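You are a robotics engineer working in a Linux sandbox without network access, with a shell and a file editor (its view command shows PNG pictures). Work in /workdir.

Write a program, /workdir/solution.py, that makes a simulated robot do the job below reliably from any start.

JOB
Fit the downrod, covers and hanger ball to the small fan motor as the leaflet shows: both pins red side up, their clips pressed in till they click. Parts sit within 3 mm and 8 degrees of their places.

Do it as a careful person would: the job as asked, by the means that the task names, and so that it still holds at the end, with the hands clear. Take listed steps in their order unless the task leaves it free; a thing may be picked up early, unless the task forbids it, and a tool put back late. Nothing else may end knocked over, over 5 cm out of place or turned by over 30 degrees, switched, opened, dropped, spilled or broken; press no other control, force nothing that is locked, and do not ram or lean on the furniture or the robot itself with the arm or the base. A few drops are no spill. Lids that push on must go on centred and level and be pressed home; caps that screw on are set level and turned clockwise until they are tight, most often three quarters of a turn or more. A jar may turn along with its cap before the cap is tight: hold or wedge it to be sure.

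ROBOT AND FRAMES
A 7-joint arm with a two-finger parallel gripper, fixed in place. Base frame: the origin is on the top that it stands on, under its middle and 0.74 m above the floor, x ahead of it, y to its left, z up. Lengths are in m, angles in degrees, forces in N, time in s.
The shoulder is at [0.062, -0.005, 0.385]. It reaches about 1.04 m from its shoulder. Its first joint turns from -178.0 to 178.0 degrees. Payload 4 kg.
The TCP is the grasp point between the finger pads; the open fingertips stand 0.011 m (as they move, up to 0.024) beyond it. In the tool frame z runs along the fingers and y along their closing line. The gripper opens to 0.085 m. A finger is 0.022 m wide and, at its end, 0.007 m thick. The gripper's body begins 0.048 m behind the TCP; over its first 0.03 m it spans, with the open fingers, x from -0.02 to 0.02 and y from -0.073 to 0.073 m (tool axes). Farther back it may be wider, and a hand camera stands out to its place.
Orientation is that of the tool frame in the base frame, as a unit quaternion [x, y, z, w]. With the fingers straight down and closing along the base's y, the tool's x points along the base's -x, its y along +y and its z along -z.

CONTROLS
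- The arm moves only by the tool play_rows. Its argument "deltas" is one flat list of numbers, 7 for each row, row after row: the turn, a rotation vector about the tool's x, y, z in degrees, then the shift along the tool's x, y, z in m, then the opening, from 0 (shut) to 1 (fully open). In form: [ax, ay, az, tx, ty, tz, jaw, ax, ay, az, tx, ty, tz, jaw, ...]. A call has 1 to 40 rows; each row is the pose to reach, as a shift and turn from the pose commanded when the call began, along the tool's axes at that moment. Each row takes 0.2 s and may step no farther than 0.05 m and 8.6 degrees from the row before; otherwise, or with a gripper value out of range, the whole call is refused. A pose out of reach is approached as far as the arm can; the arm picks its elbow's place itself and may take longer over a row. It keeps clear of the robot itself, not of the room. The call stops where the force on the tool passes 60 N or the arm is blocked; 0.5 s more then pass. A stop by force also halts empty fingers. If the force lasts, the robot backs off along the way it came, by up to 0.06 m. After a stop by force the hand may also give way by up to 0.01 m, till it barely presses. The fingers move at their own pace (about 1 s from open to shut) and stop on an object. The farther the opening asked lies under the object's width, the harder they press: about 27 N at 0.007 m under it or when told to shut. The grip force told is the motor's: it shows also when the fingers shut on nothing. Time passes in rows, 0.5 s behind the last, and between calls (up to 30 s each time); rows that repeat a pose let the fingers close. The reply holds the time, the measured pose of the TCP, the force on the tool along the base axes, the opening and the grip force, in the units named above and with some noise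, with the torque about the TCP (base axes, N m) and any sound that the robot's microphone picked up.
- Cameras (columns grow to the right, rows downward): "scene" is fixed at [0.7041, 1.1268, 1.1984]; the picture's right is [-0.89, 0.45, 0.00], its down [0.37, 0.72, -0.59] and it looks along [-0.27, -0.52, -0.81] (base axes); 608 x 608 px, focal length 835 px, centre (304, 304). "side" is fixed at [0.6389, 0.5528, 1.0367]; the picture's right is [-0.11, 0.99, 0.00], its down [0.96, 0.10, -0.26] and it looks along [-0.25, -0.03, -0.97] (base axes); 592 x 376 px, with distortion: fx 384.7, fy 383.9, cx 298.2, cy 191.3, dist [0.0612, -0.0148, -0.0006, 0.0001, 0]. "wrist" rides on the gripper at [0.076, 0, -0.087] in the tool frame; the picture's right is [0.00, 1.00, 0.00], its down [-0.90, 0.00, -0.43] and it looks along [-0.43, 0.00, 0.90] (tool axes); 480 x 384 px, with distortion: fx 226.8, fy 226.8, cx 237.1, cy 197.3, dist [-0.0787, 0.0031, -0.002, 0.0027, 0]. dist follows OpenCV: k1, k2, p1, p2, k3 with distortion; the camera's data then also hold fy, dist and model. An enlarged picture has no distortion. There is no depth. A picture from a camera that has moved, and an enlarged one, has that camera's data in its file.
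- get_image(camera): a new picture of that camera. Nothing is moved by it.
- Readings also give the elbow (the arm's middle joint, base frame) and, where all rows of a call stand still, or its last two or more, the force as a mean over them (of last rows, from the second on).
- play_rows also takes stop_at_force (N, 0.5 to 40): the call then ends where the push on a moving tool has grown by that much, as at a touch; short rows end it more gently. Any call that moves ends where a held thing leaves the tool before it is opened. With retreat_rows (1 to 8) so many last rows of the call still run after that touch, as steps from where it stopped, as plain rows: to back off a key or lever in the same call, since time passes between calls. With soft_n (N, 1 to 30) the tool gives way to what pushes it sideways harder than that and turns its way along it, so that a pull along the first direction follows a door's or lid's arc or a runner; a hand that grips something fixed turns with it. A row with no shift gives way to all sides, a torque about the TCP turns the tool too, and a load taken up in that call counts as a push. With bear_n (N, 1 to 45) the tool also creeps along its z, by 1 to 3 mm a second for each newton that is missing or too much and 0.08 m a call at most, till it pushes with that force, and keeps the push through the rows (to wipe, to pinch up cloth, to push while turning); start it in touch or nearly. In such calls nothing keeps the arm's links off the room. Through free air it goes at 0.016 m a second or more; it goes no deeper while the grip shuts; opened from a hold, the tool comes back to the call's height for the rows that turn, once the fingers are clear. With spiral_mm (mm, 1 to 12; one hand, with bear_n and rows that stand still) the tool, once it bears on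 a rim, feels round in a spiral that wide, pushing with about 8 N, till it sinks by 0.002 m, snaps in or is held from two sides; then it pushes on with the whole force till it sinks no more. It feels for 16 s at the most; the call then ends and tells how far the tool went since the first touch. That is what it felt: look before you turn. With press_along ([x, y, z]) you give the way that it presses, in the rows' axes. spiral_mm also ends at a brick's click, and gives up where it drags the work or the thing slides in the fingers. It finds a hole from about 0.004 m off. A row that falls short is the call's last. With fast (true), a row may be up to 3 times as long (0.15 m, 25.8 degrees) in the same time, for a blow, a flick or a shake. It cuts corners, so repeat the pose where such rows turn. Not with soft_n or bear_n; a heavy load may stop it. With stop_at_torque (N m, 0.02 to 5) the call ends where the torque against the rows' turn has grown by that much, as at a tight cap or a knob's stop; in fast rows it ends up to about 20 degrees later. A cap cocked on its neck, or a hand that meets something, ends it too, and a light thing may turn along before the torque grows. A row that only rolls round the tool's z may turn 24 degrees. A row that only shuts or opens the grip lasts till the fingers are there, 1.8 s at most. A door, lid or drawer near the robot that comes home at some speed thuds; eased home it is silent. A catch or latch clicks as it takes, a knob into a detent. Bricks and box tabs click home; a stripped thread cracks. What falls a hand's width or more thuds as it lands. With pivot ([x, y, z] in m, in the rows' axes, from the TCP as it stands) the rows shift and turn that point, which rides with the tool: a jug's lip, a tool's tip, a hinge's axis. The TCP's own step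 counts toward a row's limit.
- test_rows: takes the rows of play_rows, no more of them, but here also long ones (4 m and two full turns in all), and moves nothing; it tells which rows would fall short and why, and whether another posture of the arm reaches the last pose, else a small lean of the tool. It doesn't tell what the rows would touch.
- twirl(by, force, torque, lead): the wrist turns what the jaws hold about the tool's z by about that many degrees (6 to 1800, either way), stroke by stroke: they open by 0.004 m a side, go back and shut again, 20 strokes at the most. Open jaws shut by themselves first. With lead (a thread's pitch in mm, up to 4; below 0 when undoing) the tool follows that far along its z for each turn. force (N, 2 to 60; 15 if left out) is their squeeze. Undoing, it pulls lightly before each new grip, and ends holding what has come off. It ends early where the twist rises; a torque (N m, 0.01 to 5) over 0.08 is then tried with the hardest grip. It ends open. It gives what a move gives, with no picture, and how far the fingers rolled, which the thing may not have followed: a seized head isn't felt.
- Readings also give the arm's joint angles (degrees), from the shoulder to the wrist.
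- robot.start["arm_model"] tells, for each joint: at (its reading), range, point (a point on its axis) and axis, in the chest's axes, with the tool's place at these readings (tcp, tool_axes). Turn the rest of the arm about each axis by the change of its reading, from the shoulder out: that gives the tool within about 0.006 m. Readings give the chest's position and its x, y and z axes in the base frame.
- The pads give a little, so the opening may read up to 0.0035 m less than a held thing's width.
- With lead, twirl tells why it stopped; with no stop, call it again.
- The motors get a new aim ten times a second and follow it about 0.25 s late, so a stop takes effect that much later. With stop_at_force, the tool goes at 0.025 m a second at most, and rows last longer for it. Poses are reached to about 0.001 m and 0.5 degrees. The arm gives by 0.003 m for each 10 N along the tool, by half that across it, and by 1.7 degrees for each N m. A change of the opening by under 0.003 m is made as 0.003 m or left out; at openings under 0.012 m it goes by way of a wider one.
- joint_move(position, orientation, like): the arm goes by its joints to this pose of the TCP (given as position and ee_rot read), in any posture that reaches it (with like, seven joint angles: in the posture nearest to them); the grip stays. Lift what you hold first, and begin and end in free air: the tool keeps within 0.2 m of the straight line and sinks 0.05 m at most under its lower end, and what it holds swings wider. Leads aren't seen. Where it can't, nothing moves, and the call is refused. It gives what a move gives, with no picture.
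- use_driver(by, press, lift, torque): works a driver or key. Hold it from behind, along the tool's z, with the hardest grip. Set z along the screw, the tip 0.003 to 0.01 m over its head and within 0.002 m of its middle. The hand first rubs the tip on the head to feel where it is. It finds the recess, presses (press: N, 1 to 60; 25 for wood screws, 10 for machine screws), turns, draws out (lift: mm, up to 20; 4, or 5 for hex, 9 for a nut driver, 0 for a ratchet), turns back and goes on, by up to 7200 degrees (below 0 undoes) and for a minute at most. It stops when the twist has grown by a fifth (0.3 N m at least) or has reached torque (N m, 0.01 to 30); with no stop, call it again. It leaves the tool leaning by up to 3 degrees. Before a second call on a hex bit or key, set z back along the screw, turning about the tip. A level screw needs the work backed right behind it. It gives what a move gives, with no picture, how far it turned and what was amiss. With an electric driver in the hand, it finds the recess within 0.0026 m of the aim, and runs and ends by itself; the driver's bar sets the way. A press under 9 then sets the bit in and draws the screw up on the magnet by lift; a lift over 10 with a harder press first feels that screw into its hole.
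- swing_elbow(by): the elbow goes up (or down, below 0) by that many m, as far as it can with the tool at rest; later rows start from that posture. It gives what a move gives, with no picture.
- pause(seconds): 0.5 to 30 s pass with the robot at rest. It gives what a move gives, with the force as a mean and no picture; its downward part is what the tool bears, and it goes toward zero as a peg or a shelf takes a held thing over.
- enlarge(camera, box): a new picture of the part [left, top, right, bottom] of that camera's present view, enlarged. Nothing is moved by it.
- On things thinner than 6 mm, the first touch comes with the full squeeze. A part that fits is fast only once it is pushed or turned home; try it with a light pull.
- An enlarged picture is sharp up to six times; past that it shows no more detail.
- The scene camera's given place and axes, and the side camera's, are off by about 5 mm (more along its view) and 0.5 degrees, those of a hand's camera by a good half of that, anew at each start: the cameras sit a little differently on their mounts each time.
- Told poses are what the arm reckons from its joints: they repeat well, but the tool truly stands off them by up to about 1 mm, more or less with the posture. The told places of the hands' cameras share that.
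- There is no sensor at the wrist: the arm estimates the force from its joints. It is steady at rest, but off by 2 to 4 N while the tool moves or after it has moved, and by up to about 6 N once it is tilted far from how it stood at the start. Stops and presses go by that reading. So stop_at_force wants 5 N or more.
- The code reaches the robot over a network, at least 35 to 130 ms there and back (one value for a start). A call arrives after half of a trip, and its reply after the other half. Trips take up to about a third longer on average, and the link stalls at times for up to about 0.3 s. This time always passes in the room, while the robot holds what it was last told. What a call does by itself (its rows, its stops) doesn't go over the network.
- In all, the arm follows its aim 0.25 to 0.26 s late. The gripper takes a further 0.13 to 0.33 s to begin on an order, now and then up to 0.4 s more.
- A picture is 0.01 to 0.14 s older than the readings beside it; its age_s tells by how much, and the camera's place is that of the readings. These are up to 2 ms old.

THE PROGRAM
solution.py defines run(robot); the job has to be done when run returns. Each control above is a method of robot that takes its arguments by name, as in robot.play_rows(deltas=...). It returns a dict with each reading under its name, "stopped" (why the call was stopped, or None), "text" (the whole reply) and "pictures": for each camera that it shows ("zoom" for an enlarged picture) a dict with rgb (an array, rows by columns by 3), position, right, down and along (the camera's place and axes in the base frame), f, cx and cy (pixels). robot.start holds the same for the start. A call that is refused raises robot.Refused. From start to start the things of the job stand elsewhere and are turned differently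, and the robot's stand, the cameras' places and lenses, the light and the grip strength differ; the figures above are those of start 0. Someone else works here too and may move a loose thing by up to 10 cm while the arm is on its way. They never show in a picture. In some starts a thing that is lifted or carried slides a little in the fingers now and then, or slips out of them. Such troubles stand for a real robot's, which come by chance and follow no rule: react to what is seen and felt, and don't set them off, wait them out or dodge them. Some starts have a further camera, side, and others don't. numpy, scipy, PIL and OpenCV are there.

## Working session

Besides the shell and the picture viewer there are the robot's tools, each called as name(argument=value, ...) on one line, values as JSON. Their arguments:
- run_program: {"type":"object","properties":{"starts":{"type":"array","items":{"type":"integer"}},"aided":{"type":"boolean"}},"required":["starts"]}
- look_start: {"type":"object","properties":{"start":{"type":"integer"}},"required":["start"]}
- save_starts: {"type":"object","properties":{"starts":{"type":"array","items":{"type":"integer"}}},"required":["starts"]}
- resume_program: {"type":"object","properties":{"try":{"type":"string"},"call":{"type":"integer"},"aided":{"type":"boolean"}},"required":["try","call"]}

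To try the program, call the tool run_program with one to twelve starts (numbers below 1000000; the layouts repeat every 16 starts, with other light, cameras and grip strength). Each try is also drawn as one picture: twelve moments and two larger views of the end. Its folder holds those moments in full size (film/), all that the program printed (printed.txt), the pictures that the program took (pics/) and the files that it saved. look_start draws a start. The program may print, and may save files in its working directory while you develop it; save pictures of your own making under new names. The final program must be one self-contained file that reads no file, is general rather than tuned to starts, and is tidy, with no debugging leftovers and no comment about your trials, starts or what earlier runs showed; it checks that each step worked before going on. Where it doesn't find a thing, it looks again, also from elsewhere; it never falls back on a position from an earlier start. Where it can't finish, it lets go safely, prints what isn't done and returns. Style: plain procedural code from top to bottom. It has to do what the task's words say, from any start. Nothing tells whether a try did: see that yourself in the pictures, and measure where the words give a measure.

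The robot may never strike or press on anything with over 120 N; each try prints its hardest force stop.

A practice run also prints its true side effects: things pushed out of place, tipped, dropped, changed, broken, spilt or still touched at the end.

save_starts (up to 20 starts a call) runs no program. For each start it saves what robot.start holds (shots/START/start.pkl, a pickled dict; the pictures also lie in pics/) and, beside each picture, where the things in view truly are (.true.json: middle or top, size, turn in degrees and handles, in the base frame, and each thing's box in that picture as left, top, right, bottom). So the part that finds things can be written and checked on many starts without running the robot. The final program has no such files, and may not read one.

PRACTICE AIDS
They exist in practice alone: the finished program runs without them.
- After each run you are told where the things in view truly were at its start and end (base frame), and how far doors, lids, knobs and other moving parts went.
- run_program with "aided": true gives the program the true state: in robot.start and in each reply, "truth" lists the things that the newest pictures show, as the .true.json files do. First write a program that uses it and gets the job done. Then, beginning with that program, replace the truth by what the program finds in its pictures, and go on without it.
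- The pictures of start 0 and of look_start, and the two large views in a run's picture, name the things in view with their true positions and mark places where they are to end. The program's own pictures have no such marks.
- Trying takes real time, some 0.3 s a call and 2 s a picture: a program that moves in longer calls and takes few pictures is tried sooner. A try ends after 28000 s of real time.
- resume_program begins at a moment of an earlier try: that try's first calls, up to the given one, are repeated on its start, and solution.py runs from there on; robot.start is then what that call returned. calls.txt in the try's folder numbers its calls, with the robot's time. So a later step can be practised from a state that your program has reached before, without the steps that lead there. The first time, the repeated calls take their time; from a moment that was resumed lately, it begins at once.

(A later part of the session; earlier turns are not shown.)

```bash
cd /workdir; cat src/c_vision.py
```

```text
# ---------------------------------------------------------------- fitting outlines to pictures

def doubt(body, spread, axes=np.eye(4)):
    """Takes the body's pose as known but for this spread along and about the axes, which are given in its own frame."""
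    R, p = axes[:3, :3], axes[:3, 3]
    motions = np.block([[R, np.radians(np.cross(p, R.T)).T], [np.zeros((3, 3)), R]]) * spread
    body.update(prior=body["T"].copy(), trust=inverse(motions @ motions.T))
    if body["shape"] and body["shape"].get("plain"):
        body["trust"][5, 5] += 100   # nothing shows how it is turned about its axis
    return body


def estimate(T, spread, shape=None, held=False):
    """A pose that fitting may improve. That of a held thing is given in the tool frame."""
    return doubt(dict(T=T.copy(), shape=shape, held=held), spread)


def rely_on(body, slack):
    """Takes the last fit as what is known of the pose from now on, with some slack."""
    body.update(prior=body["T"].copy(), trust=inverse(body["scatter"] + np.diag(np.square(slack))))


def camera_pose(picture):
    T = shift(1000 * np.asarray(picture["position"]))
    axes = np.column_stack([picture["right"], picture["down"], picture["along"]])
    T[:3, :3] = Rotation.from_matrix(axes).as_matrix()
    return T


def make_view(picture, camera):
    """An undistorted picture with all that is needed to project into it."""
    f, cx, cy = picture["f"], picture["cx"] - 0.5, picture["cy"] - 0.5
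    rgb = np.ascontiguousarray(picture["rgb"], np.uint8)
    if picture.get("dist") is not None:
        lens = np.array([[f, 0, cx], [0, picture.get("fy", f), cy], [0, 0, 1]])
        rgb = cv2.undistort(rgb, lens, np.asarray(picture["dist"], float), None,
                            np.array([[f, 0, cx], [0, f, cy], [0, 0, 1]]))
    soft = cv2.GaussianBlur(np.sqrt(rgb.astype(np.float32) + 8), (0, 0), 0.8)
    gx, gy = (cv2.Scharr(soft, -1, i, 1 - i) / 32 for i in (1, 0))
    told = camera_pose(picture)
    return dict(camera=camera, rgb=rgb, gx=gx, gy=gy, f=f, centre=np.array([cx, cy]), told=told,
                grain=max(0.03, 2.5 * float(np.percentile(np.linalg.norm(gx, axis=2), 40))),
                lens=rig["lens"][camera], drift=estimate(rig["drift"], [0.7] * 3 + [0.1] * 3), links=links(rig["joints"], 14),
                tool=told @ inverse(rig["mount"]) if camera == "wrist" else rig["tool"].copy(), width=rig["width"])


def true_tool(view):
    """Where the tool stood; the drift is what the arm's own reckoning is off by."""
    return view["tool"] @ view["drift"]["T"]


def eye_pose(view):
    return (true_tool(view) @ rig["mount"] if view["camera"] == "wrist" else view["told"]) @ view["lens"]["T"]


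def project(view, points):
    local = carry(inverse(eye_pose(view)), points)
    return view["f"] * local[..., :2] / np.maximum(local[..., 2:], 1.0) + view["centre"]


def on_plane(view, pixels, height):
    """Where the rays through these pixels meet a level plane."""
    eye = eye_pose(view)
    flat = (np.asarray(pixels, float) - view["centre"]) / view["f"]
    rays = flat @ eye[:3, :2].T + eye[:3, 2]
    return eye[:3, 3] + rays * (height - eye[2, 3]) / np.minimum(rays[..., 2:], -1e-3)


def in_picture(view, pixels, border=2):
    rows, columns = view["rgb"].shape[:2]
    return np.all((pixels >= border) & (pixels <= np.array([columns, rows]) - 1 - border), axis=-1)


def sample(image, pixels):
    """Bilinear samples at a two-dimensional array of pixels."""
    return cv2.remap(image, pixels.astype(np.float32), None, cv2.INTER_LINEAR)


def placed(body, view):
    return true_tool(view) @ body["T"] if body["held"] else body["T"]


def hidden(points, eye, shape, T):
    """Which points a shape standing at T hides from the eye."""
    back = inverse(T)
    points = carry(back, points)
    sight = carry(back, eye) - points
    rays = unit(sight)
    middle, radius = shape["bound"]
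    nearest = np.sum((middle - points) * rays, axis=1)
    half = np.sqrt(np.maximum(radius ** 2 + nearest ** 2 - np.sum((middle - points) ** 2, axis=1), 0))
    first, last = np.maximum(nearest - half, 0.5), np.minimum(nearest + half, np.linalg.norm(sight, axis=1) - 25)
    meets = np.flatnonzero((half > 0) & (last > first))
    steps = first[meets, None] + (last - first)[meets, None] * np.linspace(0, 1, 70) ** 1.3
    covered = np.zeros(len(points), bool)
    covered[meets] = shape["solid"](points[meets, None] + steps[..., None] * rays[meets, None]).any(axis=1)
    return covered


def in_sight(view, points, bodies):
    """The indices of the points that lie in the picture and that neither the robot nor these bodies hide."""
    eye = eye_pose(view)[:3, 3]
    seen = np.flatnonzero(in_picture(view, project(view, points)))
    if view["camera"] == "scene":
        off_ray = np.cross(unit(points[seen] - eye)[:, None], view["links"] - eye)
        nearer = np.linalg.norm(view["links"] - eye, axis=1) < np.linalg.norm(points[seen] - eye, axis=1)[:, None]
        seen = seen[~np.any(nearer & (np.linalg.norm(off_ray, axis=2) < 50), axis=1)]
    for shape, pose in [(b["shape"], placed(b, view)) for b in bodies] + [(hand_shape(view["width"]), true_tool(view))]:
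        seen = seen[~hidden(points[seen], eye, shape, pose)]
    return seen


def outline(view, body, others=()):
    """Points and tangents, in the body's frame, of the edges that the view should show."""
    T = placed(body, view)
    points, tangents = edges_from(body["shape"], carry(inverse(T), eye_pose(view)[:3, 3]))
    seen = in_sight(view, carry(T, points), [body] + [other for other in others if other is not body])
    return points[seen], tangents[seen]


def pixels_and_normals(view, body, points, tangents):
    T = placed(body, view)
    pixels = project(view, carry(T, points))
    along = unit(project(view, carry(T, points + 0.1 * tangents)) - pixels)
    return pixels, along[:, ::-1] * [1, -1]


def pixels_per_mm(view, body):
    return view["f"] / np.linalg.norm(carry(placed(body, view), body["shape"]["bound"][0]) - eye_pose(view)[:3, 3])


def sides(view, body):
    """How many pixels beside the outline its edges lie: a wire has two."""
    half = WIRE / 2 * pixels_per_mm(view, body)
    return (-half, half) if "wire" in body["shape"] else (0.0,)


def edge_strength(view, pixels, normals, offsets):
    """Contrast across the outline, at these offsets along each normal, in units of the picture's grain."""
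    total = 0
    for aside in (-1.2, 0, 1.2):
        spots = (pixels + aside * normals[:, ::-1] * [-1, 1])[:, None] + offsets[:, None] * normals[:, None]
        total = total + sample(view["gx"], spots) * normals[:, :1, None] + sample(view["gy"], spots) * normals[:, 1:, None]
    return np.linalg.norm(total, axis=2) / (3 * view["grain"])


def nearest_edges(view, body, pixels, normals, reach):
    """For each outline point the offset of the likeliest edge within reach, and how clear it is (0 to 1)."""
    offsets, halves = np.arange(-np.ceil(reach) - 1, np.ceil(reach) + 2), sides(view, body)
    strength = np.prod([edge_strength(view, pixels, normals, offsets + h) for h in halves], axis=0) ** (1 / len(halves))
    before, here, after = strength[:, :-2], strength[:, 1:-1], strength[:, 2:]
    clear = np.where((here >= before) & (here > after), here ** 2 / (here ** 2 + 2.5), 0)
    best = np.argmax(clear * here ** 0.3 * np.exp(-(offsets[1:-1] / reach) ** 2), axis=1)
    a, b, c, clear = (v[np.arange(len(best)), best] for v in (before, here, after, clear))
    return offsets[1:-1][best] + np.clip((c - a) / np.maximum(4 * b - 2 * a - 2 * c, 1e-6), -0.5, 0.5), clear


def support(view, body, others=(), reach=1.6):
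    """The share of the body's outline in sight that lies on edges of the picture, and the share that is in sight."""
    points, tangents = outline(view, body, others)
    if len(points) < 12:
        return 0.0, 0.0
    offsets, clear = nearest_edges(view, body, *pixels_and_normals(view, body, points, tangents), reach)
    return float(np.mean(clear * (np.abs(offsets) <= reach))), min(1.0, len(points) / len(body["shape"]["lines"]))


def edge_maps(view):
    """For twelve directions, how clearly an edge crosses each near every pixel."""
    if "maps" not in view:
        xx, xy, yy = (np.sum(view[a] * view[b], axis=2) for a, b in (("gx", "gx"), ("gx", "gy"), ("gy", "gy")))
        energy = xx + yy
        sharp = energy / (energy + 0.6 * cv2.dilate(energy, np.ones((3, 3))) + 5 * view["grain"] ** 2) / (energy + 1e-9)
        view["maps"] = []
        for a in np.arange(12) * np.pi / 12:
            c, s = float(np.cos(a)), float(np.sin(a))
            along = c * c * xx + 2 * c * s * xy + s * s * yy
            response = 1.6 * sharp * along * (along / (energy + 1e-9)) ** 4
            view["maps"].append(cv2.GaussianBlur(cv2.dilate(response, np.ones((2, 2))), (0, 0), 1.0))
    return view["maps"]


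def colour_maps(view):
    """How well every pixel matches each of the parts' colours."""
    if "colours" not in view:
        r, g, b = np.moveaxis(cv2.GaussianBlur(view["rgb"].astype(np.float32) + 4, (0, 0), 0.8), -1, 0)

        def between(value, none, full):
            return np.clip((value - none) / (full - none), 0, 1)

        grey = between(g / b, 1.48, 1.34) * between(r / g, 0.8, 0.9) * between(r / g, 1.25, 1.15)
        view["colours"] = dict(grey=grey, other=1 - grey, white=grey * between(g, 60, 110), black=grey * between(g, 150, 105),
                               red=between(r / g, 1.25, 1.7) * between(g / b, 2.0, 1.6),
                               brass=between(g / b, 1.6, 2.1) * between(r / g, 0.95, 1.05))
    return view["colours"]


def patches(part, T, eye):
    """The colours and points by which a part standing at T is known from the eye."""
    sight = unit(carry(inverse(T), eye))
    return [(colour, carry(T, points)) for colour, points, facing in PAINT[part] if facing is None or sight @ facing > 0.3]


def slide(maps, pixels, reach):
    """The mean of each map at its pixel, for every shift of the pixels by up to reach."""
    side = 2 * reach + 1
    total = np.zeros((side, side), np.float32)
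    for image, (u, v) in zip(maps, (np.floor(pixels + 1).astype(int) - reach).tolist()):
        window = image[max(v, 0):max(v + side, 0), max(u, 0):max(u + side, 0)]
        if window.size:
            total[max(-v, 0):max(-v, 0) + window.shape[0], max(-u, 0):max(-u, 0) + window.shape[1]] += window
    return total / max(len(pixels), 1)


def shift_scores(view, pixels, normals, reach):
    """How well an outline lies on the edges when shifted by each step up to reach pixels."""
    directions = np.round(np.arctan2(normals[:, 1], normals[:, 0]) / np.pi * 12).astype(int) % 12
    return slide([edge_maps(view)[k] for k in directions], pixels, reach)


def best_shift(view, body, pixels, normals, reach):
    reach = int(np.ceil(reach))
    score = sum(shift_scores(view, pixels + half * normals, normals, reach) for half in sides(view, body))
    steps = np.arange(-reach, reach + 1) / reach
    row, column = np.unravel_index(np.argmax(score * (1 - 0.1 * (steps ** 2 + steps[:, None] ** 2))), score.shape)
    return np.array([column - reach, row - reach], float)


def solve(matches, unknowns, tolerance):
    """Moves the unknown poses so that the matched outline points fall on their edges."""
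    where = {id(u): slice(6 * i, 6 * i + 6) for i, u in enumerate(unknowns)}
    for _ in range(3):
        errors = [inverse(u["prior"]) @ u["T"] for u in unknowns]
        H = block_diag(*[u["trust"] for u in unknowns])
        g = H @ np.concatenate([np.r_[E[:3, 3], turn_vector(E)] for E in errors])
        for view, body, points, normals, targets, clear in matches:
            T = inverse(eye_pose(view)) @ placed(body, view)
            local = carry(T, points)
            flat = local[:, :2] / local[:, 2:]
            miss = np.sum((view["f"] * flat + view["centre"] - targets) * normals, axis=1)
            pull = view["f"] / local[:, 2:] * np.c_[normals, -np.sum(flat * normals, axis=1)]
            J = np.zeros((len(points), len(g)))
            to_tool = inverse(true_tool(view)) @ eye_pose(view)
            drifts = int(body["held"]) - int(view["camera"] == "wrist")
            for u, way, at in ((body, pull @ T[:3, :3], points), (view["lens"], -pull, local),
                               (view["drift"], drifts * pull @ to_tool[:3, :3].T, carry(to_tool, local))):
                if id(u) in where:
                    J[:, where[id(u)]] = np.c_[way, np.radians(np.cross(at, way))]
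            noise = 0.3 ** 2 + (0.1 * pixels_per_mm(view, body)) ** 2
            weight = clear / (1 + (miss / tolerance) ** 2) ** 2 * 16 / (len(points) + 40) / noise
            H += J.T @ (J * weight[:, None])
            g += J.T @ (miss * weight)
        scatter = inverse(H)
        step = -scatter @ g
        for u in unknowns:
            part = where[id(u)]
            u.update(T=u["T"] @ shift(step[part][:3]) @ turn(step[part][3:]), scatter=scatter[part, part])


def fit(pairs, unknowns, search=0.0, others=(), reaches=(9, 6, 4, 2.5, 2)):
    """Fits the unknowns to pairs of a view and a body, after a coarse search over so many mm.

    Returns each pair's support and share in sight."""
    for step, reach in enumerate(([None] if search else []) + list(reaches)):
        if step % 2 == 0 or search and step == 1:
            outlines = [(view, body, *outline(view, body, others)) for view, body in pairs]
        matches = []
        for view, body, points, tangents in outlines:
            if len(points) >= 12:
                pixels, normals = pixels_and_normals(view, body, points, tangents)
                if reach is None:
                    jump, clear = best_shift(view, body, pixels, normals, search * pixels_per_mm(view, body)), 0.5
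                else:
                    offsets, clear = nearest_edges(view, body, pixels, normals, reach)
                    jump = offsets[:, None] * normals
                matches.append((view, body, points, normals, pixels + jump, clear))
        solve(matches, unknowns, 0.7 * (reach or 1e3))
    return np.array([support(view, body, others) for view, body in pairs])
```

```bash
cd /workdir; cat src/d_arm.py src/e_plan.py
```

```text
# ---------------------------------------------------------------- the arm's postures and clearance

def chain(joints):
    """The tool's pose, and each joint's point and axis, at these joint angles."""
    arm, T = rig["arm"], np.eye(4)
    points, axes = [], []
    for point, axis, change in zip(arm["points"], arm["axes"], joints - arm["at"]):
        points.append(carry(T, point))
        axes.append(T[:3, :3] @ axis)
        step = turn(axis, change)
        step[:3, 3] = point - step[:3, :3] @ point
        T = T @ step
    return T @ arm["tool"], np.array(points), np.array(axes)


def beyond_range(joints, margin):
    low, high = rig["arm"]["range"].T
    return joints - np.clip(joints, low + margin, high - margin)


def settle(goal, joints, limits=1.0):
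    """Joint angles near the given ones that reach the goal, elbow up and off the joints' ends; None if there are none."""
    for _ in range(40):
        T, points, axes = chain(joints)
        miss = np.r_[T[:3, 3] - goal[:3, 3], 5 * turn_vector(T @ inverse(goal))]
        over = beyond_range(joints, np.array([25, 3, 25, 6, 25, 10, 25]))
        J = np.vstack([np.radians(np.cross(axes, T[:3, 3] - points)).T, 5 * axes.T,
                       0.02 * np.eye(7)[2], 0.1 * limits * np.diag(over != 0), 0.03 * np.eye(7)])
        step = np.linalg.lstsq(J, -np.r_[miss, 0.02 * joints[2], 0.1 * limits * over, np.zeros(7)], rcond=None)[0]
        joints = joints + step * min(1.0, 20 / (np.abs(step).max() + 1e-9))
        if np.abs(step).max() < 0.3:
            break
    return joints if np.linalg.norm(miss) < 4 and not (limits and beyond_range(joints, 2.5).any()) else None


def stretch(T):
    """How far the wrist is from the shoulder with the tool at T."""
    return float(np.linalg.norm(carry(T, rig["arm"]["wrist"]) - rig["arm"]["points"][1]))


def in_reach(T, spare=6.0):
    return 0.37 * rig["arm"]["span"] < stretch(T) < rig["arm"]["span"] - spare


def postures(goal, near):
    """The postures that reach the goal, the easiest first."""
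    if not in_reach(goal, 2.0):
        return []
    outward = heading(carry(goal, rig["arm"]["wrist"]) - rig["arm"]["points"][0])
    plain = settle(goal, np.array([outward, 40, 0, 80, 5, 50, wrapped(heading(goal[:3, 0]) - outward)]), limits=0)
    if plain is None:
        return []
    found = []
    for seed in (wrapped(plain), wrapped(plain * [1, 1, 1, 1, 1, -1, 1] + [0, 0, 0, 0, 180, 0, 180])):
        others = [seed - 360 * np.sign(seed[k]) * np.eye(7)[k] for k in (4, 6) if abs(seed[k]) > 150]
        found += [q for q in (settle(goal, s) for s in [seed] + others) if q is not None and arm_clearance(q) > 0]
    return sorted(found, key=lambda q: 2 * abs(q[2]) + 0.4 * abs(q[4]) + 0.6 * np.abs(q - near).max())


def kit():
    return things["motor"]["T"]


def room_clearance(points):
    """How far points of the kit frame are from the leaflet, the wiring boxes beside the board and the wall."""
    x, y, z = points.T
    leaflet = np.max([np.abs(x) - 265, z - 270, 0.87 * (140 - y) + 0.5 * z], axis=0)
    return np.min([leaflet, np.max([405 - x, 40 - y, z - 45], axis=0), 470 - y], axis=0)


def clearance(points, without=()):
    """The least distance from these points to what stands on the table."""
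    if "motor" not in things:
        return float(points[:, 2].min() - 240)
    least = min(room_clearance(carry(inverse(kit()), points)).min(), STAND["distance"](points).min())
    if "table" not in without:
        least = min(least, points[:, 2].min())
    for name, thing in things.items():
        if name not in without and not thing["held"] and not thing.get("lost"):
            middle, radius = thing["shape"]["bound"]
            near = points[np.linalg.norm(points - carry(thing["T"], middle), axis=1) < radius + max(least, 0)]
            if len(near):
                least = min(least, thing["shape"]["distance"](carry(inverse(thing["T"]), near)).min())
    return float(least)


def links(joints, count):
    """Points along the middle of the upper arm, the forearm and the wrist."""
    T, points, _ = chain(joints)
    corners = [points[1], points[3], points[5], carry(T, [0, 0, -180])]
    return np.vstack([np.linspace(a, b, count) for a, b in zip(corners, corners[1:])])


def arm_clearance(joints):
    return clearance(links(joints, 6)) - 50


def hand_points(width):
    """Points all over the hand and what it holds, in the tool frame."""
    load = [carry(t["T"], t["shape"]["skin"]) for t in things.values() if t["held"]]
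    return np.vstack([hand_shape(width)["skin"]] + load)


# ---------------------------------------------------------------- moving

def take_reading(reply):
    T = shift(1000 * np.asarray(reply["position"]))
    T[:3, :3] = Rotation.from_quat(reply["ee_rot"]).as_matrix()
    rig.update(tool=T, width=1000 * reply["width"], joints=np.array(reply["joint angles"], float),
               force=np.array(reply["force"], float), still=False)
    rig["heard"] = rig.get("heard", "") + str(reply.get("heard") or "")
    return reply


def set_up(robot):
    start, model = robot.start, robot.start["arm_model"]
    things.clear()
    rig.clear()
    take_reading(start)
    chest = shift(1000 * np.asarray(start["chest position"]))
    chest[:3, :3] = np.transpose(start["chest axes"])
    tool = shift(1000 * np.asarray(model["tcp"]))
    tool[:3, :3] = Rotation.from_matrix(np.transpose(model["tool_axes"])).as_matrix()
    tool = chest @ tool
    points = carry(chest, 1000 * np.asarray(model["point"]))
    rig["arm"] = dict(points=points, axes=unit(np.asarray(model["axis"]) @ chest[:3, :3].T), tool=tool,
                      at=np.array(model["at"]), range=np.array(model["range"], float), wrist=carry(inverse(tool), points[5]),
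                      span=np.linalg.norm(points[3] - points[1]) + np.linalg.norm(points[5] - points[3]))
    rig["arm"]["range"][1, 0] = -6.0   # farther back the upper arm comes near the pole
    rig.update(robot=robot, aim=tool.copy(), opening=FULL_OPENING, drift=np.eye(4), still=True,
               cameras=start["pictures"], mount=inverse(tool) @ camera_pose(start["pictures"]["wrist"]),
               lens=dict(wrist=estimate(np.eye(4), [3, 3, 4, 0.3, 0.3, 0.3]),
                         scene=estimate(np.eye(4), [5, 5, 10, 0.5, 0.5, 0.5])))


def held():
    return next((name for name, thing in things.items() if thing["held"]), None)


def check_grip(reply):
    """Notices when the held part is no longer between the fingers."""
    name = held()
    if name and ("left the tool" in str(reply["stopped"]) or rig["width"] < 0.5 * things[name]["way"]["width"] - 0.2):
        things[name].update(T=rig["tool"] @ things[name]["T"], held=False, lost=True)
        raise Trouble(f"the {name} slipped out of the fingers")


def rows_through(goals, pace, dwell):
    """Rows that lead from the commanded pose straight through the goals, at pace mm a row."""
    rows, last = [], rig["aim"]
    for goal in goals:
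        D = inverse(last) @ goal
        count = int(max(np.linalg.norm(D[:3, 3]) / pace, np.linalg.norm(turn_vector(D)) / min(7.0, 2 * pace))) + 1
        for k in range(1, count + 1):
            row = inverse(rig["aim"]) @ last @ shift(D[:3, 3] * k / count) @ turn(turn_vector(D), k / count)
            rows.append([*turn_vector(row), *row[:3, 3] / 1000, min(1.0, rig["opening"] / FULL_OPENING)])
        last = goal
    return [float(v) for row in rows + rows[-1:] * dwell for v in row]


def glide(*goals, pace=25.0, dwell=0, **how):
    """Moves in straight lines through the goals. Returns why the move stopped early, or None."""
    while len(deltas := rows_through(goals, pace, dwell)) > 7 * 40 and pace < 38:
        pace *= 1.25
    reply = take_reading(rig["robot"].play_rows(deltas=deltas, **how))
    distance, angle = apart(rig["tool"], goals[-1])
    lost = reply["stopped"] or "bear_n" in how or "soft_n" in how or distance > 10 or angle > 4
    rig["aim"] = (rig["tool"] if lost else goals[-1]).copy()
    check_grip(reply)
    return reply["stopped"]


def set_jaws(opening):
    """Orders an opening and waits for the fingers."""
    before, rig["opening"] = rig["width"], float(np.clip(opening, 0, FULL_OPENING))
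    glide(rig["aim"])
    for _ in range(4):
        if rig["opening"] > before + 2 and abs(rig["width"] - rig["opening"]) > 1.5:
            glide(rig["aim"], dwell=2)


def raised(T, height):
    """T lifted by so much, and drawn in or pushed out as far as the arm's reach asks."""
    T = shift(0, 0, height) @ T
    outward = unit((carry(T, rig["arm"]["wrist"]) - rig["arm"]["points"][1]) * [1, 1, 0])
    for _ in range(20 if height else 0):
        if not in_reach(T):
            T = shift(outward * (5 if stretch(T) < 0.6 * rig["arm"]["span"] else -5)) @ T
    return T


def swing_is_clear(first, last, points, room):
    """Whether turning all joints evenly from one posture to the other keeps clear and near the straight line."""
    path = np.linspace(first, last, int(np.abs(last - first).max() / 3) + 4)
    poses = [chain(q)[0] for q in path]
    track = np.array([T[:3, 3] for T in poses])
    line = np.linspace(track[0], track[-1], 20)
    if np.linalg.norm(track[:, None] - line, axis=2).min(axis=1).max() > 170:
        return False
    if track[:, 2].min() < min(track[0, 2], track[-1, 2]) - 40:
        return False
    return all(clearance(carry(T, points)) > room and arm_clearance(q) > 0 for T, q in zip(poses, path))


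def routes(goal):
    """Ways to the goal: a pose to rise to, then the poses and postures to swing through."""
    here, joints, points = rig["aim"], rig["joints"], hand_points(rig["width"])
    ends = postures(goal, joints)
    for hops in (1, 2, 3):
        for end in ends:
            for level in (0, 100, 160, 220, 280, 340, 400):
                first, last = (raised(T, max(0.0, level - T[2, 3])) for T in (here, goal))
                a, b = joints if level <= here[2, 3] else settle_near(first, joints), settle(last, end)
                if a is None or b is None:
                    continue
                stops = list(np.linspace(a, b, hops + 1))
                if all(swing_is_clear(p, q, points, 18) for p, q in zip(stops, stops[1:])):
                    yield first, [(chain(q)[0], q) for q in stops[1:-1]] + [(last, b)]
                    break


def settle_near(goal, joints):
    """The posture in which a short straight move from these joint angles ends."""
    for _ in range(12):
        T, points, axes = chain(joints)
        miss = np.r_[T[:3, 3] - goal[:3, 3], 5 * turn_vector(T @ inverse(goal))]
        J = np.vstack([np.radians(np.cross(axes, T[:3, 3] - points)).T, 5 * axes.T, 0.3 * np.eye(7)])
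        step = np.linalg.lstsq(J, -np.r_[miss, np.zeros(7)], rcond=None)[0]
        joints = joints + step * min(1.0, 12 / (np.abs(step).max() + 1e-9))
    return joints if np.linalg.norm(miss) < 5 else None


def swing(T, joints):
    reply = take_reading(rig["robot"].joint_move(position=(T[:3, 3] / 1000).tolist(), like=joints.tolist(),
                                                 orientation=Rotation.from_matrix(T[:3, :3]).as_quat().tolist()))
    rig.update(aim=T.copy() if apart(rig["tool"], T)[0] < 5 else rig["tool"].copy(), drift=np.eye(4))
    check_grip(reply)
    if reply["stopped"]:
        raise Trouble("the arm met something on its way")


def travel(goal):
    """Goes to the goal over everything that stands on the table."""
    for first, hops in islice(routes(goal), 8):
        if apart(first, rig["aim"])[0] > 1:
            glide(shift(0, 0, 0.4 * (first[2, 3] - rig["aim"][2, 3])) @ rig["aim"], first)
        try:
            for T, joints in hops:
                swing(T, joints)
        except rig["robot"].Refused:
            if apart(first, rig["aim"])[0] > 20:
                return travel(goal)
            continue
        if apart(goal, rig["aim"])[0] > 1:
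            glide(raised(goal, 0.4 * (rig["aim"][2, 3] - goal[2, 3])), goal)
        if apart(goal, rig["tool"])[0] < 6:
            return None
        break
    raise Trouble("the arm found no clear way")


# ---------------------------------------------------------------- taking pictures

def come_to_rest():
    if not rig["still"]:
        check_grip(take_reading(rig["robot"].pause(seconds=0.6)))
        rig["still"] = True


def snapshot(camera):
    come_to_rest()
    return make_view(rig["robot"].get_image(camera=camera)["pictures"][camera], camera)


def enlargement(camera, box):
    come_to_rest()
    return rig["robot"].enlarge(camera=camera, box=[int(v) for v in np.round(box)])["pictures"]["zoom"]


def close_up(camera, point, size):
    """An enlarged view that takes in about size mm around a point."""
    come_to_rest()
    whole = rig["cameras"][camera]
    told = rig["tool"] @ rig["mount"] if camera == "wrist" else camera_pose(whole)
    local = carry(inverse(told @ rig["lens"][camera]["T"]), point)
    flat = np.clip(local[:2] / max(local[2], 1.0), -1.3, 1.3)
    bend = whole["dist"][0] if whole.get("dist") is not None else 0.0
    frame = np.array(whole["rgb"].shape[1::-1], float)
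    half = frame / 2 * np.clip(size * whole["f"] / max(local[2], 1.0) / frame[1], 1 / 6, 0.9)
    middle = np.clip(whole["f"] * flat * (1 + bend * flat @ flat) + [whole["cx"], whole["cy"]], half, frame - half)
    view = make_view(enlargement(camera, np.r_[middle - half, middle + half]), camera)
    if camera == "wrist":
        rig["tool"] = view["tool"].copy()
    return view


def mosaic():
    """One sharp view of all that the wrist camera sees beyond the fingers, put together from four enlargements."""
    frame = np.tile(rig["cameras"]["wrist"]["rgb"].shape[1::-1], 2)
    pictures = [enlargement("wrist", frame * [u, v, u + 0.37, v + 0.37]) for u in (0.15, 0.48) for v in (0, 0.33)]
    f = pictures[0]["f"]
    starts = np.array([(-p["cx"] * f / p["f"], -p["cy"] * f / p["f"]) for p in pictures])
    ends = starts + [frame[:2] * f / p["f"] for p in pictures]
    corner = np.sort(starts, axis=0)[1]
    size = tuple((np.sort(ends, axis=0)[-2] - corner).astype(int).tolist())
    total, weights = 0.0, 0.0
    for picture, start in zip(pictures, starts):
        k, rgb = f / picture["f"], np.ascontiguousarray(picture["rgb"])
        into = np.c_[k * np.eye(2), start - corner + (k - 1) / 2]
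        ramps = [np.minimum(np.arange(n), np.arange(n)[::-1]).clip(0, 25) ** 2 + 1.0 for n in rgb.shape[:2]]
        weight = cv2.warpAffine(np.outer(*ramps).astype(np.float32), into, size)[..., None] + 1e-6
        total = total + weight * cv2.warpAffine(rgb, into, size, borderMode=cv2.BORDER_REPLICATE)
        weights = weights + weight
    return make_view(dict(pictures[0], rgb=total / weights + 0.5, cx=-corner[0], cy=-corner[1]), "wrist")


def looking_at(point, azimuth, lean, distance):
    """The tool's pose that puts the point in the middle of the wrist picture."""
    return shift(point) @ hand_turn(azimuth, lean) @ shift(-carry(rig["mount"], [0, 0, distance]))


def can_stand(T, room, width=None, without=()):
    points = carry(T, hand_points(rig["width"] if width is None else width))
    return in_reach(T) and clearance(points, without) > room and bool(postures(T, rig["joints"]))


def look_from(point, azimuth, lean, distance):
    """Brings the wrist camera to look at the point, as nearly from the given side as the arm and the room allow."""
    options = [(abs(a) / 3 + abs(b) + c / 3, a, b, c) for a in range(-180, 180, 15)
               for b in range(-50, 41, 10) for c in (0, 30, 70, 120, 180) if abs(lean + b) <= 56]
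    for _, a, b, c in sorted(options):
        T = looking_at(point, azimuth + a, lean + b, distance + c)
        if can_stand(T, 22):
            return travel(T)
    raise Trouble("the camera can't be brought there")


# ---------------------------------------------------------------- choosing grips

def kind(name):
    return name.split()[-1]


def grip(rotation, point, across, depth, width, opening, cost=0.0, skew=0.0):
    """A way to hold a part: the point, in the part's frame, lies so far across the pads and so deep between them.

    With a skew the hand comes down rolled about the part's x, and the part rolls into line as the jaws shut."""
    T = shift(point) @ rotation @ shift(-across, 0, depth - fingertip(width))
    return dict(T=T, onto=turned_about(T, point, turn(X, skew)), point=np.array(point, float),
                width=width, opening=opening, cost=cost)


def pin_grips():
    """By two faces of the head, the pads ending flush with it; or by the shank, from the side of the tip."""
    ways = []
    for roll, side in product((0, 90, 180, 270), (1, -1)):
        for lean, depth, skew in product((-35, -25, -12, 0, 10, 18, 25, 35, 50), (3, 1.5, 0, -1.5, -3), (0, -14, 14, -26, 26)):
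            flush = 11 - (5 - depth * np.sin(np.radians(lean))) / np.cos(np.radians(lean))
            ways.append(grip(turn(X, roll) @ hand_turn(90 - 90 * side, side * lean), (5.5, 0, 0), -side * flush * (lean >= 0),
                             depth, 14 if roll % 180 else 12, 24, abs(lean) / 4 - 4 * depth + 3 * abs(skew), skew))
        for lean, low in product((-35, -45, -55), (-2.5, -1.5)):
            ways.append(grip(turn(X, roll) @ hand_turn(90 - 90 * side, side * lean), (-21, 0, low), -11 * side, 0, 6, 20, 60 + low))
    return ways


def clip_grips():
    """By the faces of the loop, with a corner of the pads, from the side to which it bulges."""
    ways = []
    for side, lean, y, z in product((1, -1), (0, 12, 25, 32, 40), (-6, -2, 1, 2.5, 3.5, 4.5, 5.5), (27, 29, 31, 33)):
        way = grip(hand_turn(90 * side, side * lean), (0, y, z), -11 * side, 0, WIRE, 13)
        across, _, along = carry(inverse(way["T"]), SHAPES["clip"]["lines"][:, :3]).T
        ways.append(dict(way, cost=40 - np.sum((np.abs(across) < 11) & (along < fingertip(WIRE)))))
    return ways


def grips(part):
    """The ways to hold a part, the best first."""
    around, steep = range(0, 360, 15), (-55, -45, -35, 35)
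    if part == "rod":
        ways = [grip(hand_turn(a, lean), (0, 0, 136), 0, 12, 21.3, 40, abs(lean) + abs(wrapped(a, 180)) / 3)
                for a in around for lean in (0, -12, -24)]
        ways += [grip(hand_turn(a, lean), (0, 0, 136), 0, 0, 21.3, 40, 90) for a in around for lean in steep]
    elif part == "ball":
        ways = [grip(hand_turn(a, lean), (0, 0, 41), 0, 11, 32, 50, abs(lean)) for a in around for lean in (0, -12, -24)]
        ways += [grip(hand_turn(a, lean), (0, 0, 39), 0, 6, 32, 50, 40 + abs(lean)) for a in around for lean in steep]
    elif part == "cover":
        ways = [grip(hand_turn(a, lean), (0, 0, 74.5), -4, 8, 36, 56, abs(lean + 42)) for a in around for lean in (-42, -50)]
    elif part == "ring":
        ways = [grip(hand_turn(a, lean), (0, 0, 2), -10.5, 0.5, 58, 76, abs(lean + 44)) for a in around for lean in (-44, -52)]
    elif part == "canopy":
        ways = [grip(turn(Z, a) @ turn(Y, 20) @ hand_turn(side, lean), carry(turn(Z, a), (57, 0, 45)), 0, 7, 2, 18, abs(lean))
                for a in around for side in (90, 270) for lean in (0, -15)]
    elif part == "clip":
        ways = clip_grips()
    else:
        ways = pin_grips()
    return sorted(ways, key=lambda way: way["cost"])


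def rests(part):
    """How a part may be laid down to take it anew: first as it is needed, then in a way that leads to that."""
    if part == "pin":
        return [shift(0, 0, 6.95) @ turn(Y, -7.4), shift(0, 0, 11) @ turn(Y, 90)]
    return [np.eye(4)]


def hand_room(T, width, without):
    return clearance(carry(T, hand_shape(width)["skin"]), without)


def points_down(T):
    return T[2, 2] < -0.45


def awkwardness(T):
    found = postures(T, rig["joints"])
    return min((abs(q[2]) + 0.15 * abs(q[4]) + 0.15 * abs(q[6]) + 2 * max(0, 25 - q[3]) for q in found), default=np.inf)


def cost_of_taking(name, way, T):
    """How awkward it is for the open hand to come down on the part at T; infinite if it can't."""
    clear = (points_down(T) and in_reach(T) and in_reach(shift(0, 0, 45) @ T)
             and min(hand_room(T, w, [name]) for w in (way["width"], way["opening"])) > 1.0
             and hand_room(T, way["opening"], [name, "board"]) > 2.5
             and all(hand_room(shift(0, 0, h) @ T, way["opening"], [name]) > 4 for h in (15, 30, 50, 80, 120, 170)))
    return way["cost"] + awkwardness(T) if clear else np.inf


def cheapest(options, cost, tries):
    """The first few options whose cost is finite, as pairs of cost and option, the cheapest first."""
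    rated = ((c, option) for option in options if np.isfinite(c := cost(option)))
    return sorted(islice(rated, tries), key=lambda pair: pair[0])


def cost_of_fitting(name, way, goal, known):
    """How awkward it is to bring the part through the goal's poses with this grip; infinite if it can't be done."""
    extra, poses = goal
    tools = [pose @ way["T"] for pose in poses]
    key = tuple(np.round(tools[0].ravel(), 2))
    if key not in known:
        clear = all(points_down(T) and in_reach(T) and hand_room(T, way["width"], [name]) > 0.3 for T in tools)
        known[key] = max(awkwardness(T) for T in tools) if clear else np.inf
    return extra + known[key]


def free_spots(name):
    """Open places on the board, in easy reach, the roomiest first."""
    spots = []
    for x, y in product(range(-320, 321, 20), range(-140, 81, 20)):
        spot = carry(kit(), [x, y, BOARD_TOP])
        room = clearance(spot[None] + [0, 0, 12], [name, "board", "table"])
        far = np.linalg.norm((spot - rig["arm"]["points"][0])[:2]) / rig["arm"]["span"]
        if room > things[name]["shape"]["bound"][1] + 8:
            way_there = np.linalg.norm(spot - things[name]["T"][:3, 3])
            spots.append((min(room, 90) - 300 * max(0, abs(far - 0.72) - 0.1) - 0.05 * way_there, spot))
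    apart_spots = []
    for _, spot in sorted(spots, key=lambda pair: -pair[0]):
        if all(np.linalg.norm(spot - other) > 55 for other in apart_spots):
            apart_spots.append(spot)
    return apart_spots


def clears_floor(rest, way):
    T = rest @ way["T"]
    return points_down(T) and carry(T, hand_shape(way["width"])["skin"])[:, 2].min() > 1.0


def plan_taking(name, goals, relay=True):
    """A grip and the goal that it leads to; or, failing that, a grip and a place to lay the part down first.

    A goal is a cost and a list of poses. Returns None if there is no plan."""
    pose, shape, ways, known = things[name]["T"], things[name]["shape"], grips(kind(name)), {}

    def best_goal(way):
        if "goal" not in way:
            way["goal"] = min(((cost_of_fitting(name, way, goal, known), goal[1]) for goal in goals), key=lambda pair: pair[0])
        return way["goal"]

    def taking(at, rest, tries):
        """The grips that can take the part at a pose and then fit it or, given a rest, lay it down so."""
        def cost(way):
            if not points_down(at @ way["onto"]) or rest is not None and not clears_floor(rest, way):
                return np.inf
            onward = best_goal(way)[0] if rest is None else 0.0
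            return onward + cost_of_taking(name, way, at @ way["onto"]) if np.isfinite(onward) else np.inf
        return cheapest(ways, cost, tries)

    for _, way in taking(pose, None, 24):
        return way, best_goal(way)[1], None
    lying = rests(kind(name)) + [shift(0, 0, -carry(pose, shape["skin"])[:, 2].min()) @ pose]
    for rest, next_rest in zip(lying, [None] + lying) if relay else []:
        firsts = taking(pose, rest, 40)
        for spot in free_spots(name)[:8] if firsts else []:
            plans = []
            for yaw in range(0, 360, 20):
                place = turn(Z, yaw) @ rest
                place = shift(spot - carry(place, shape["bound"][0]) * [1, 1, 0]) @ place
                for cost, (first, way) in cheapest(firsts, lambda f: cost_of_taking(name, f[1], place @ f[1]["T"]), 1):
                    plans += [(first + cost + onward, way, place) for onward, _ in taking(place, next_rest, 1)]
            if plans:
                _, way, place = min(plans, key=lambda plan: plan[0])
                return way, None, place
    return None
```

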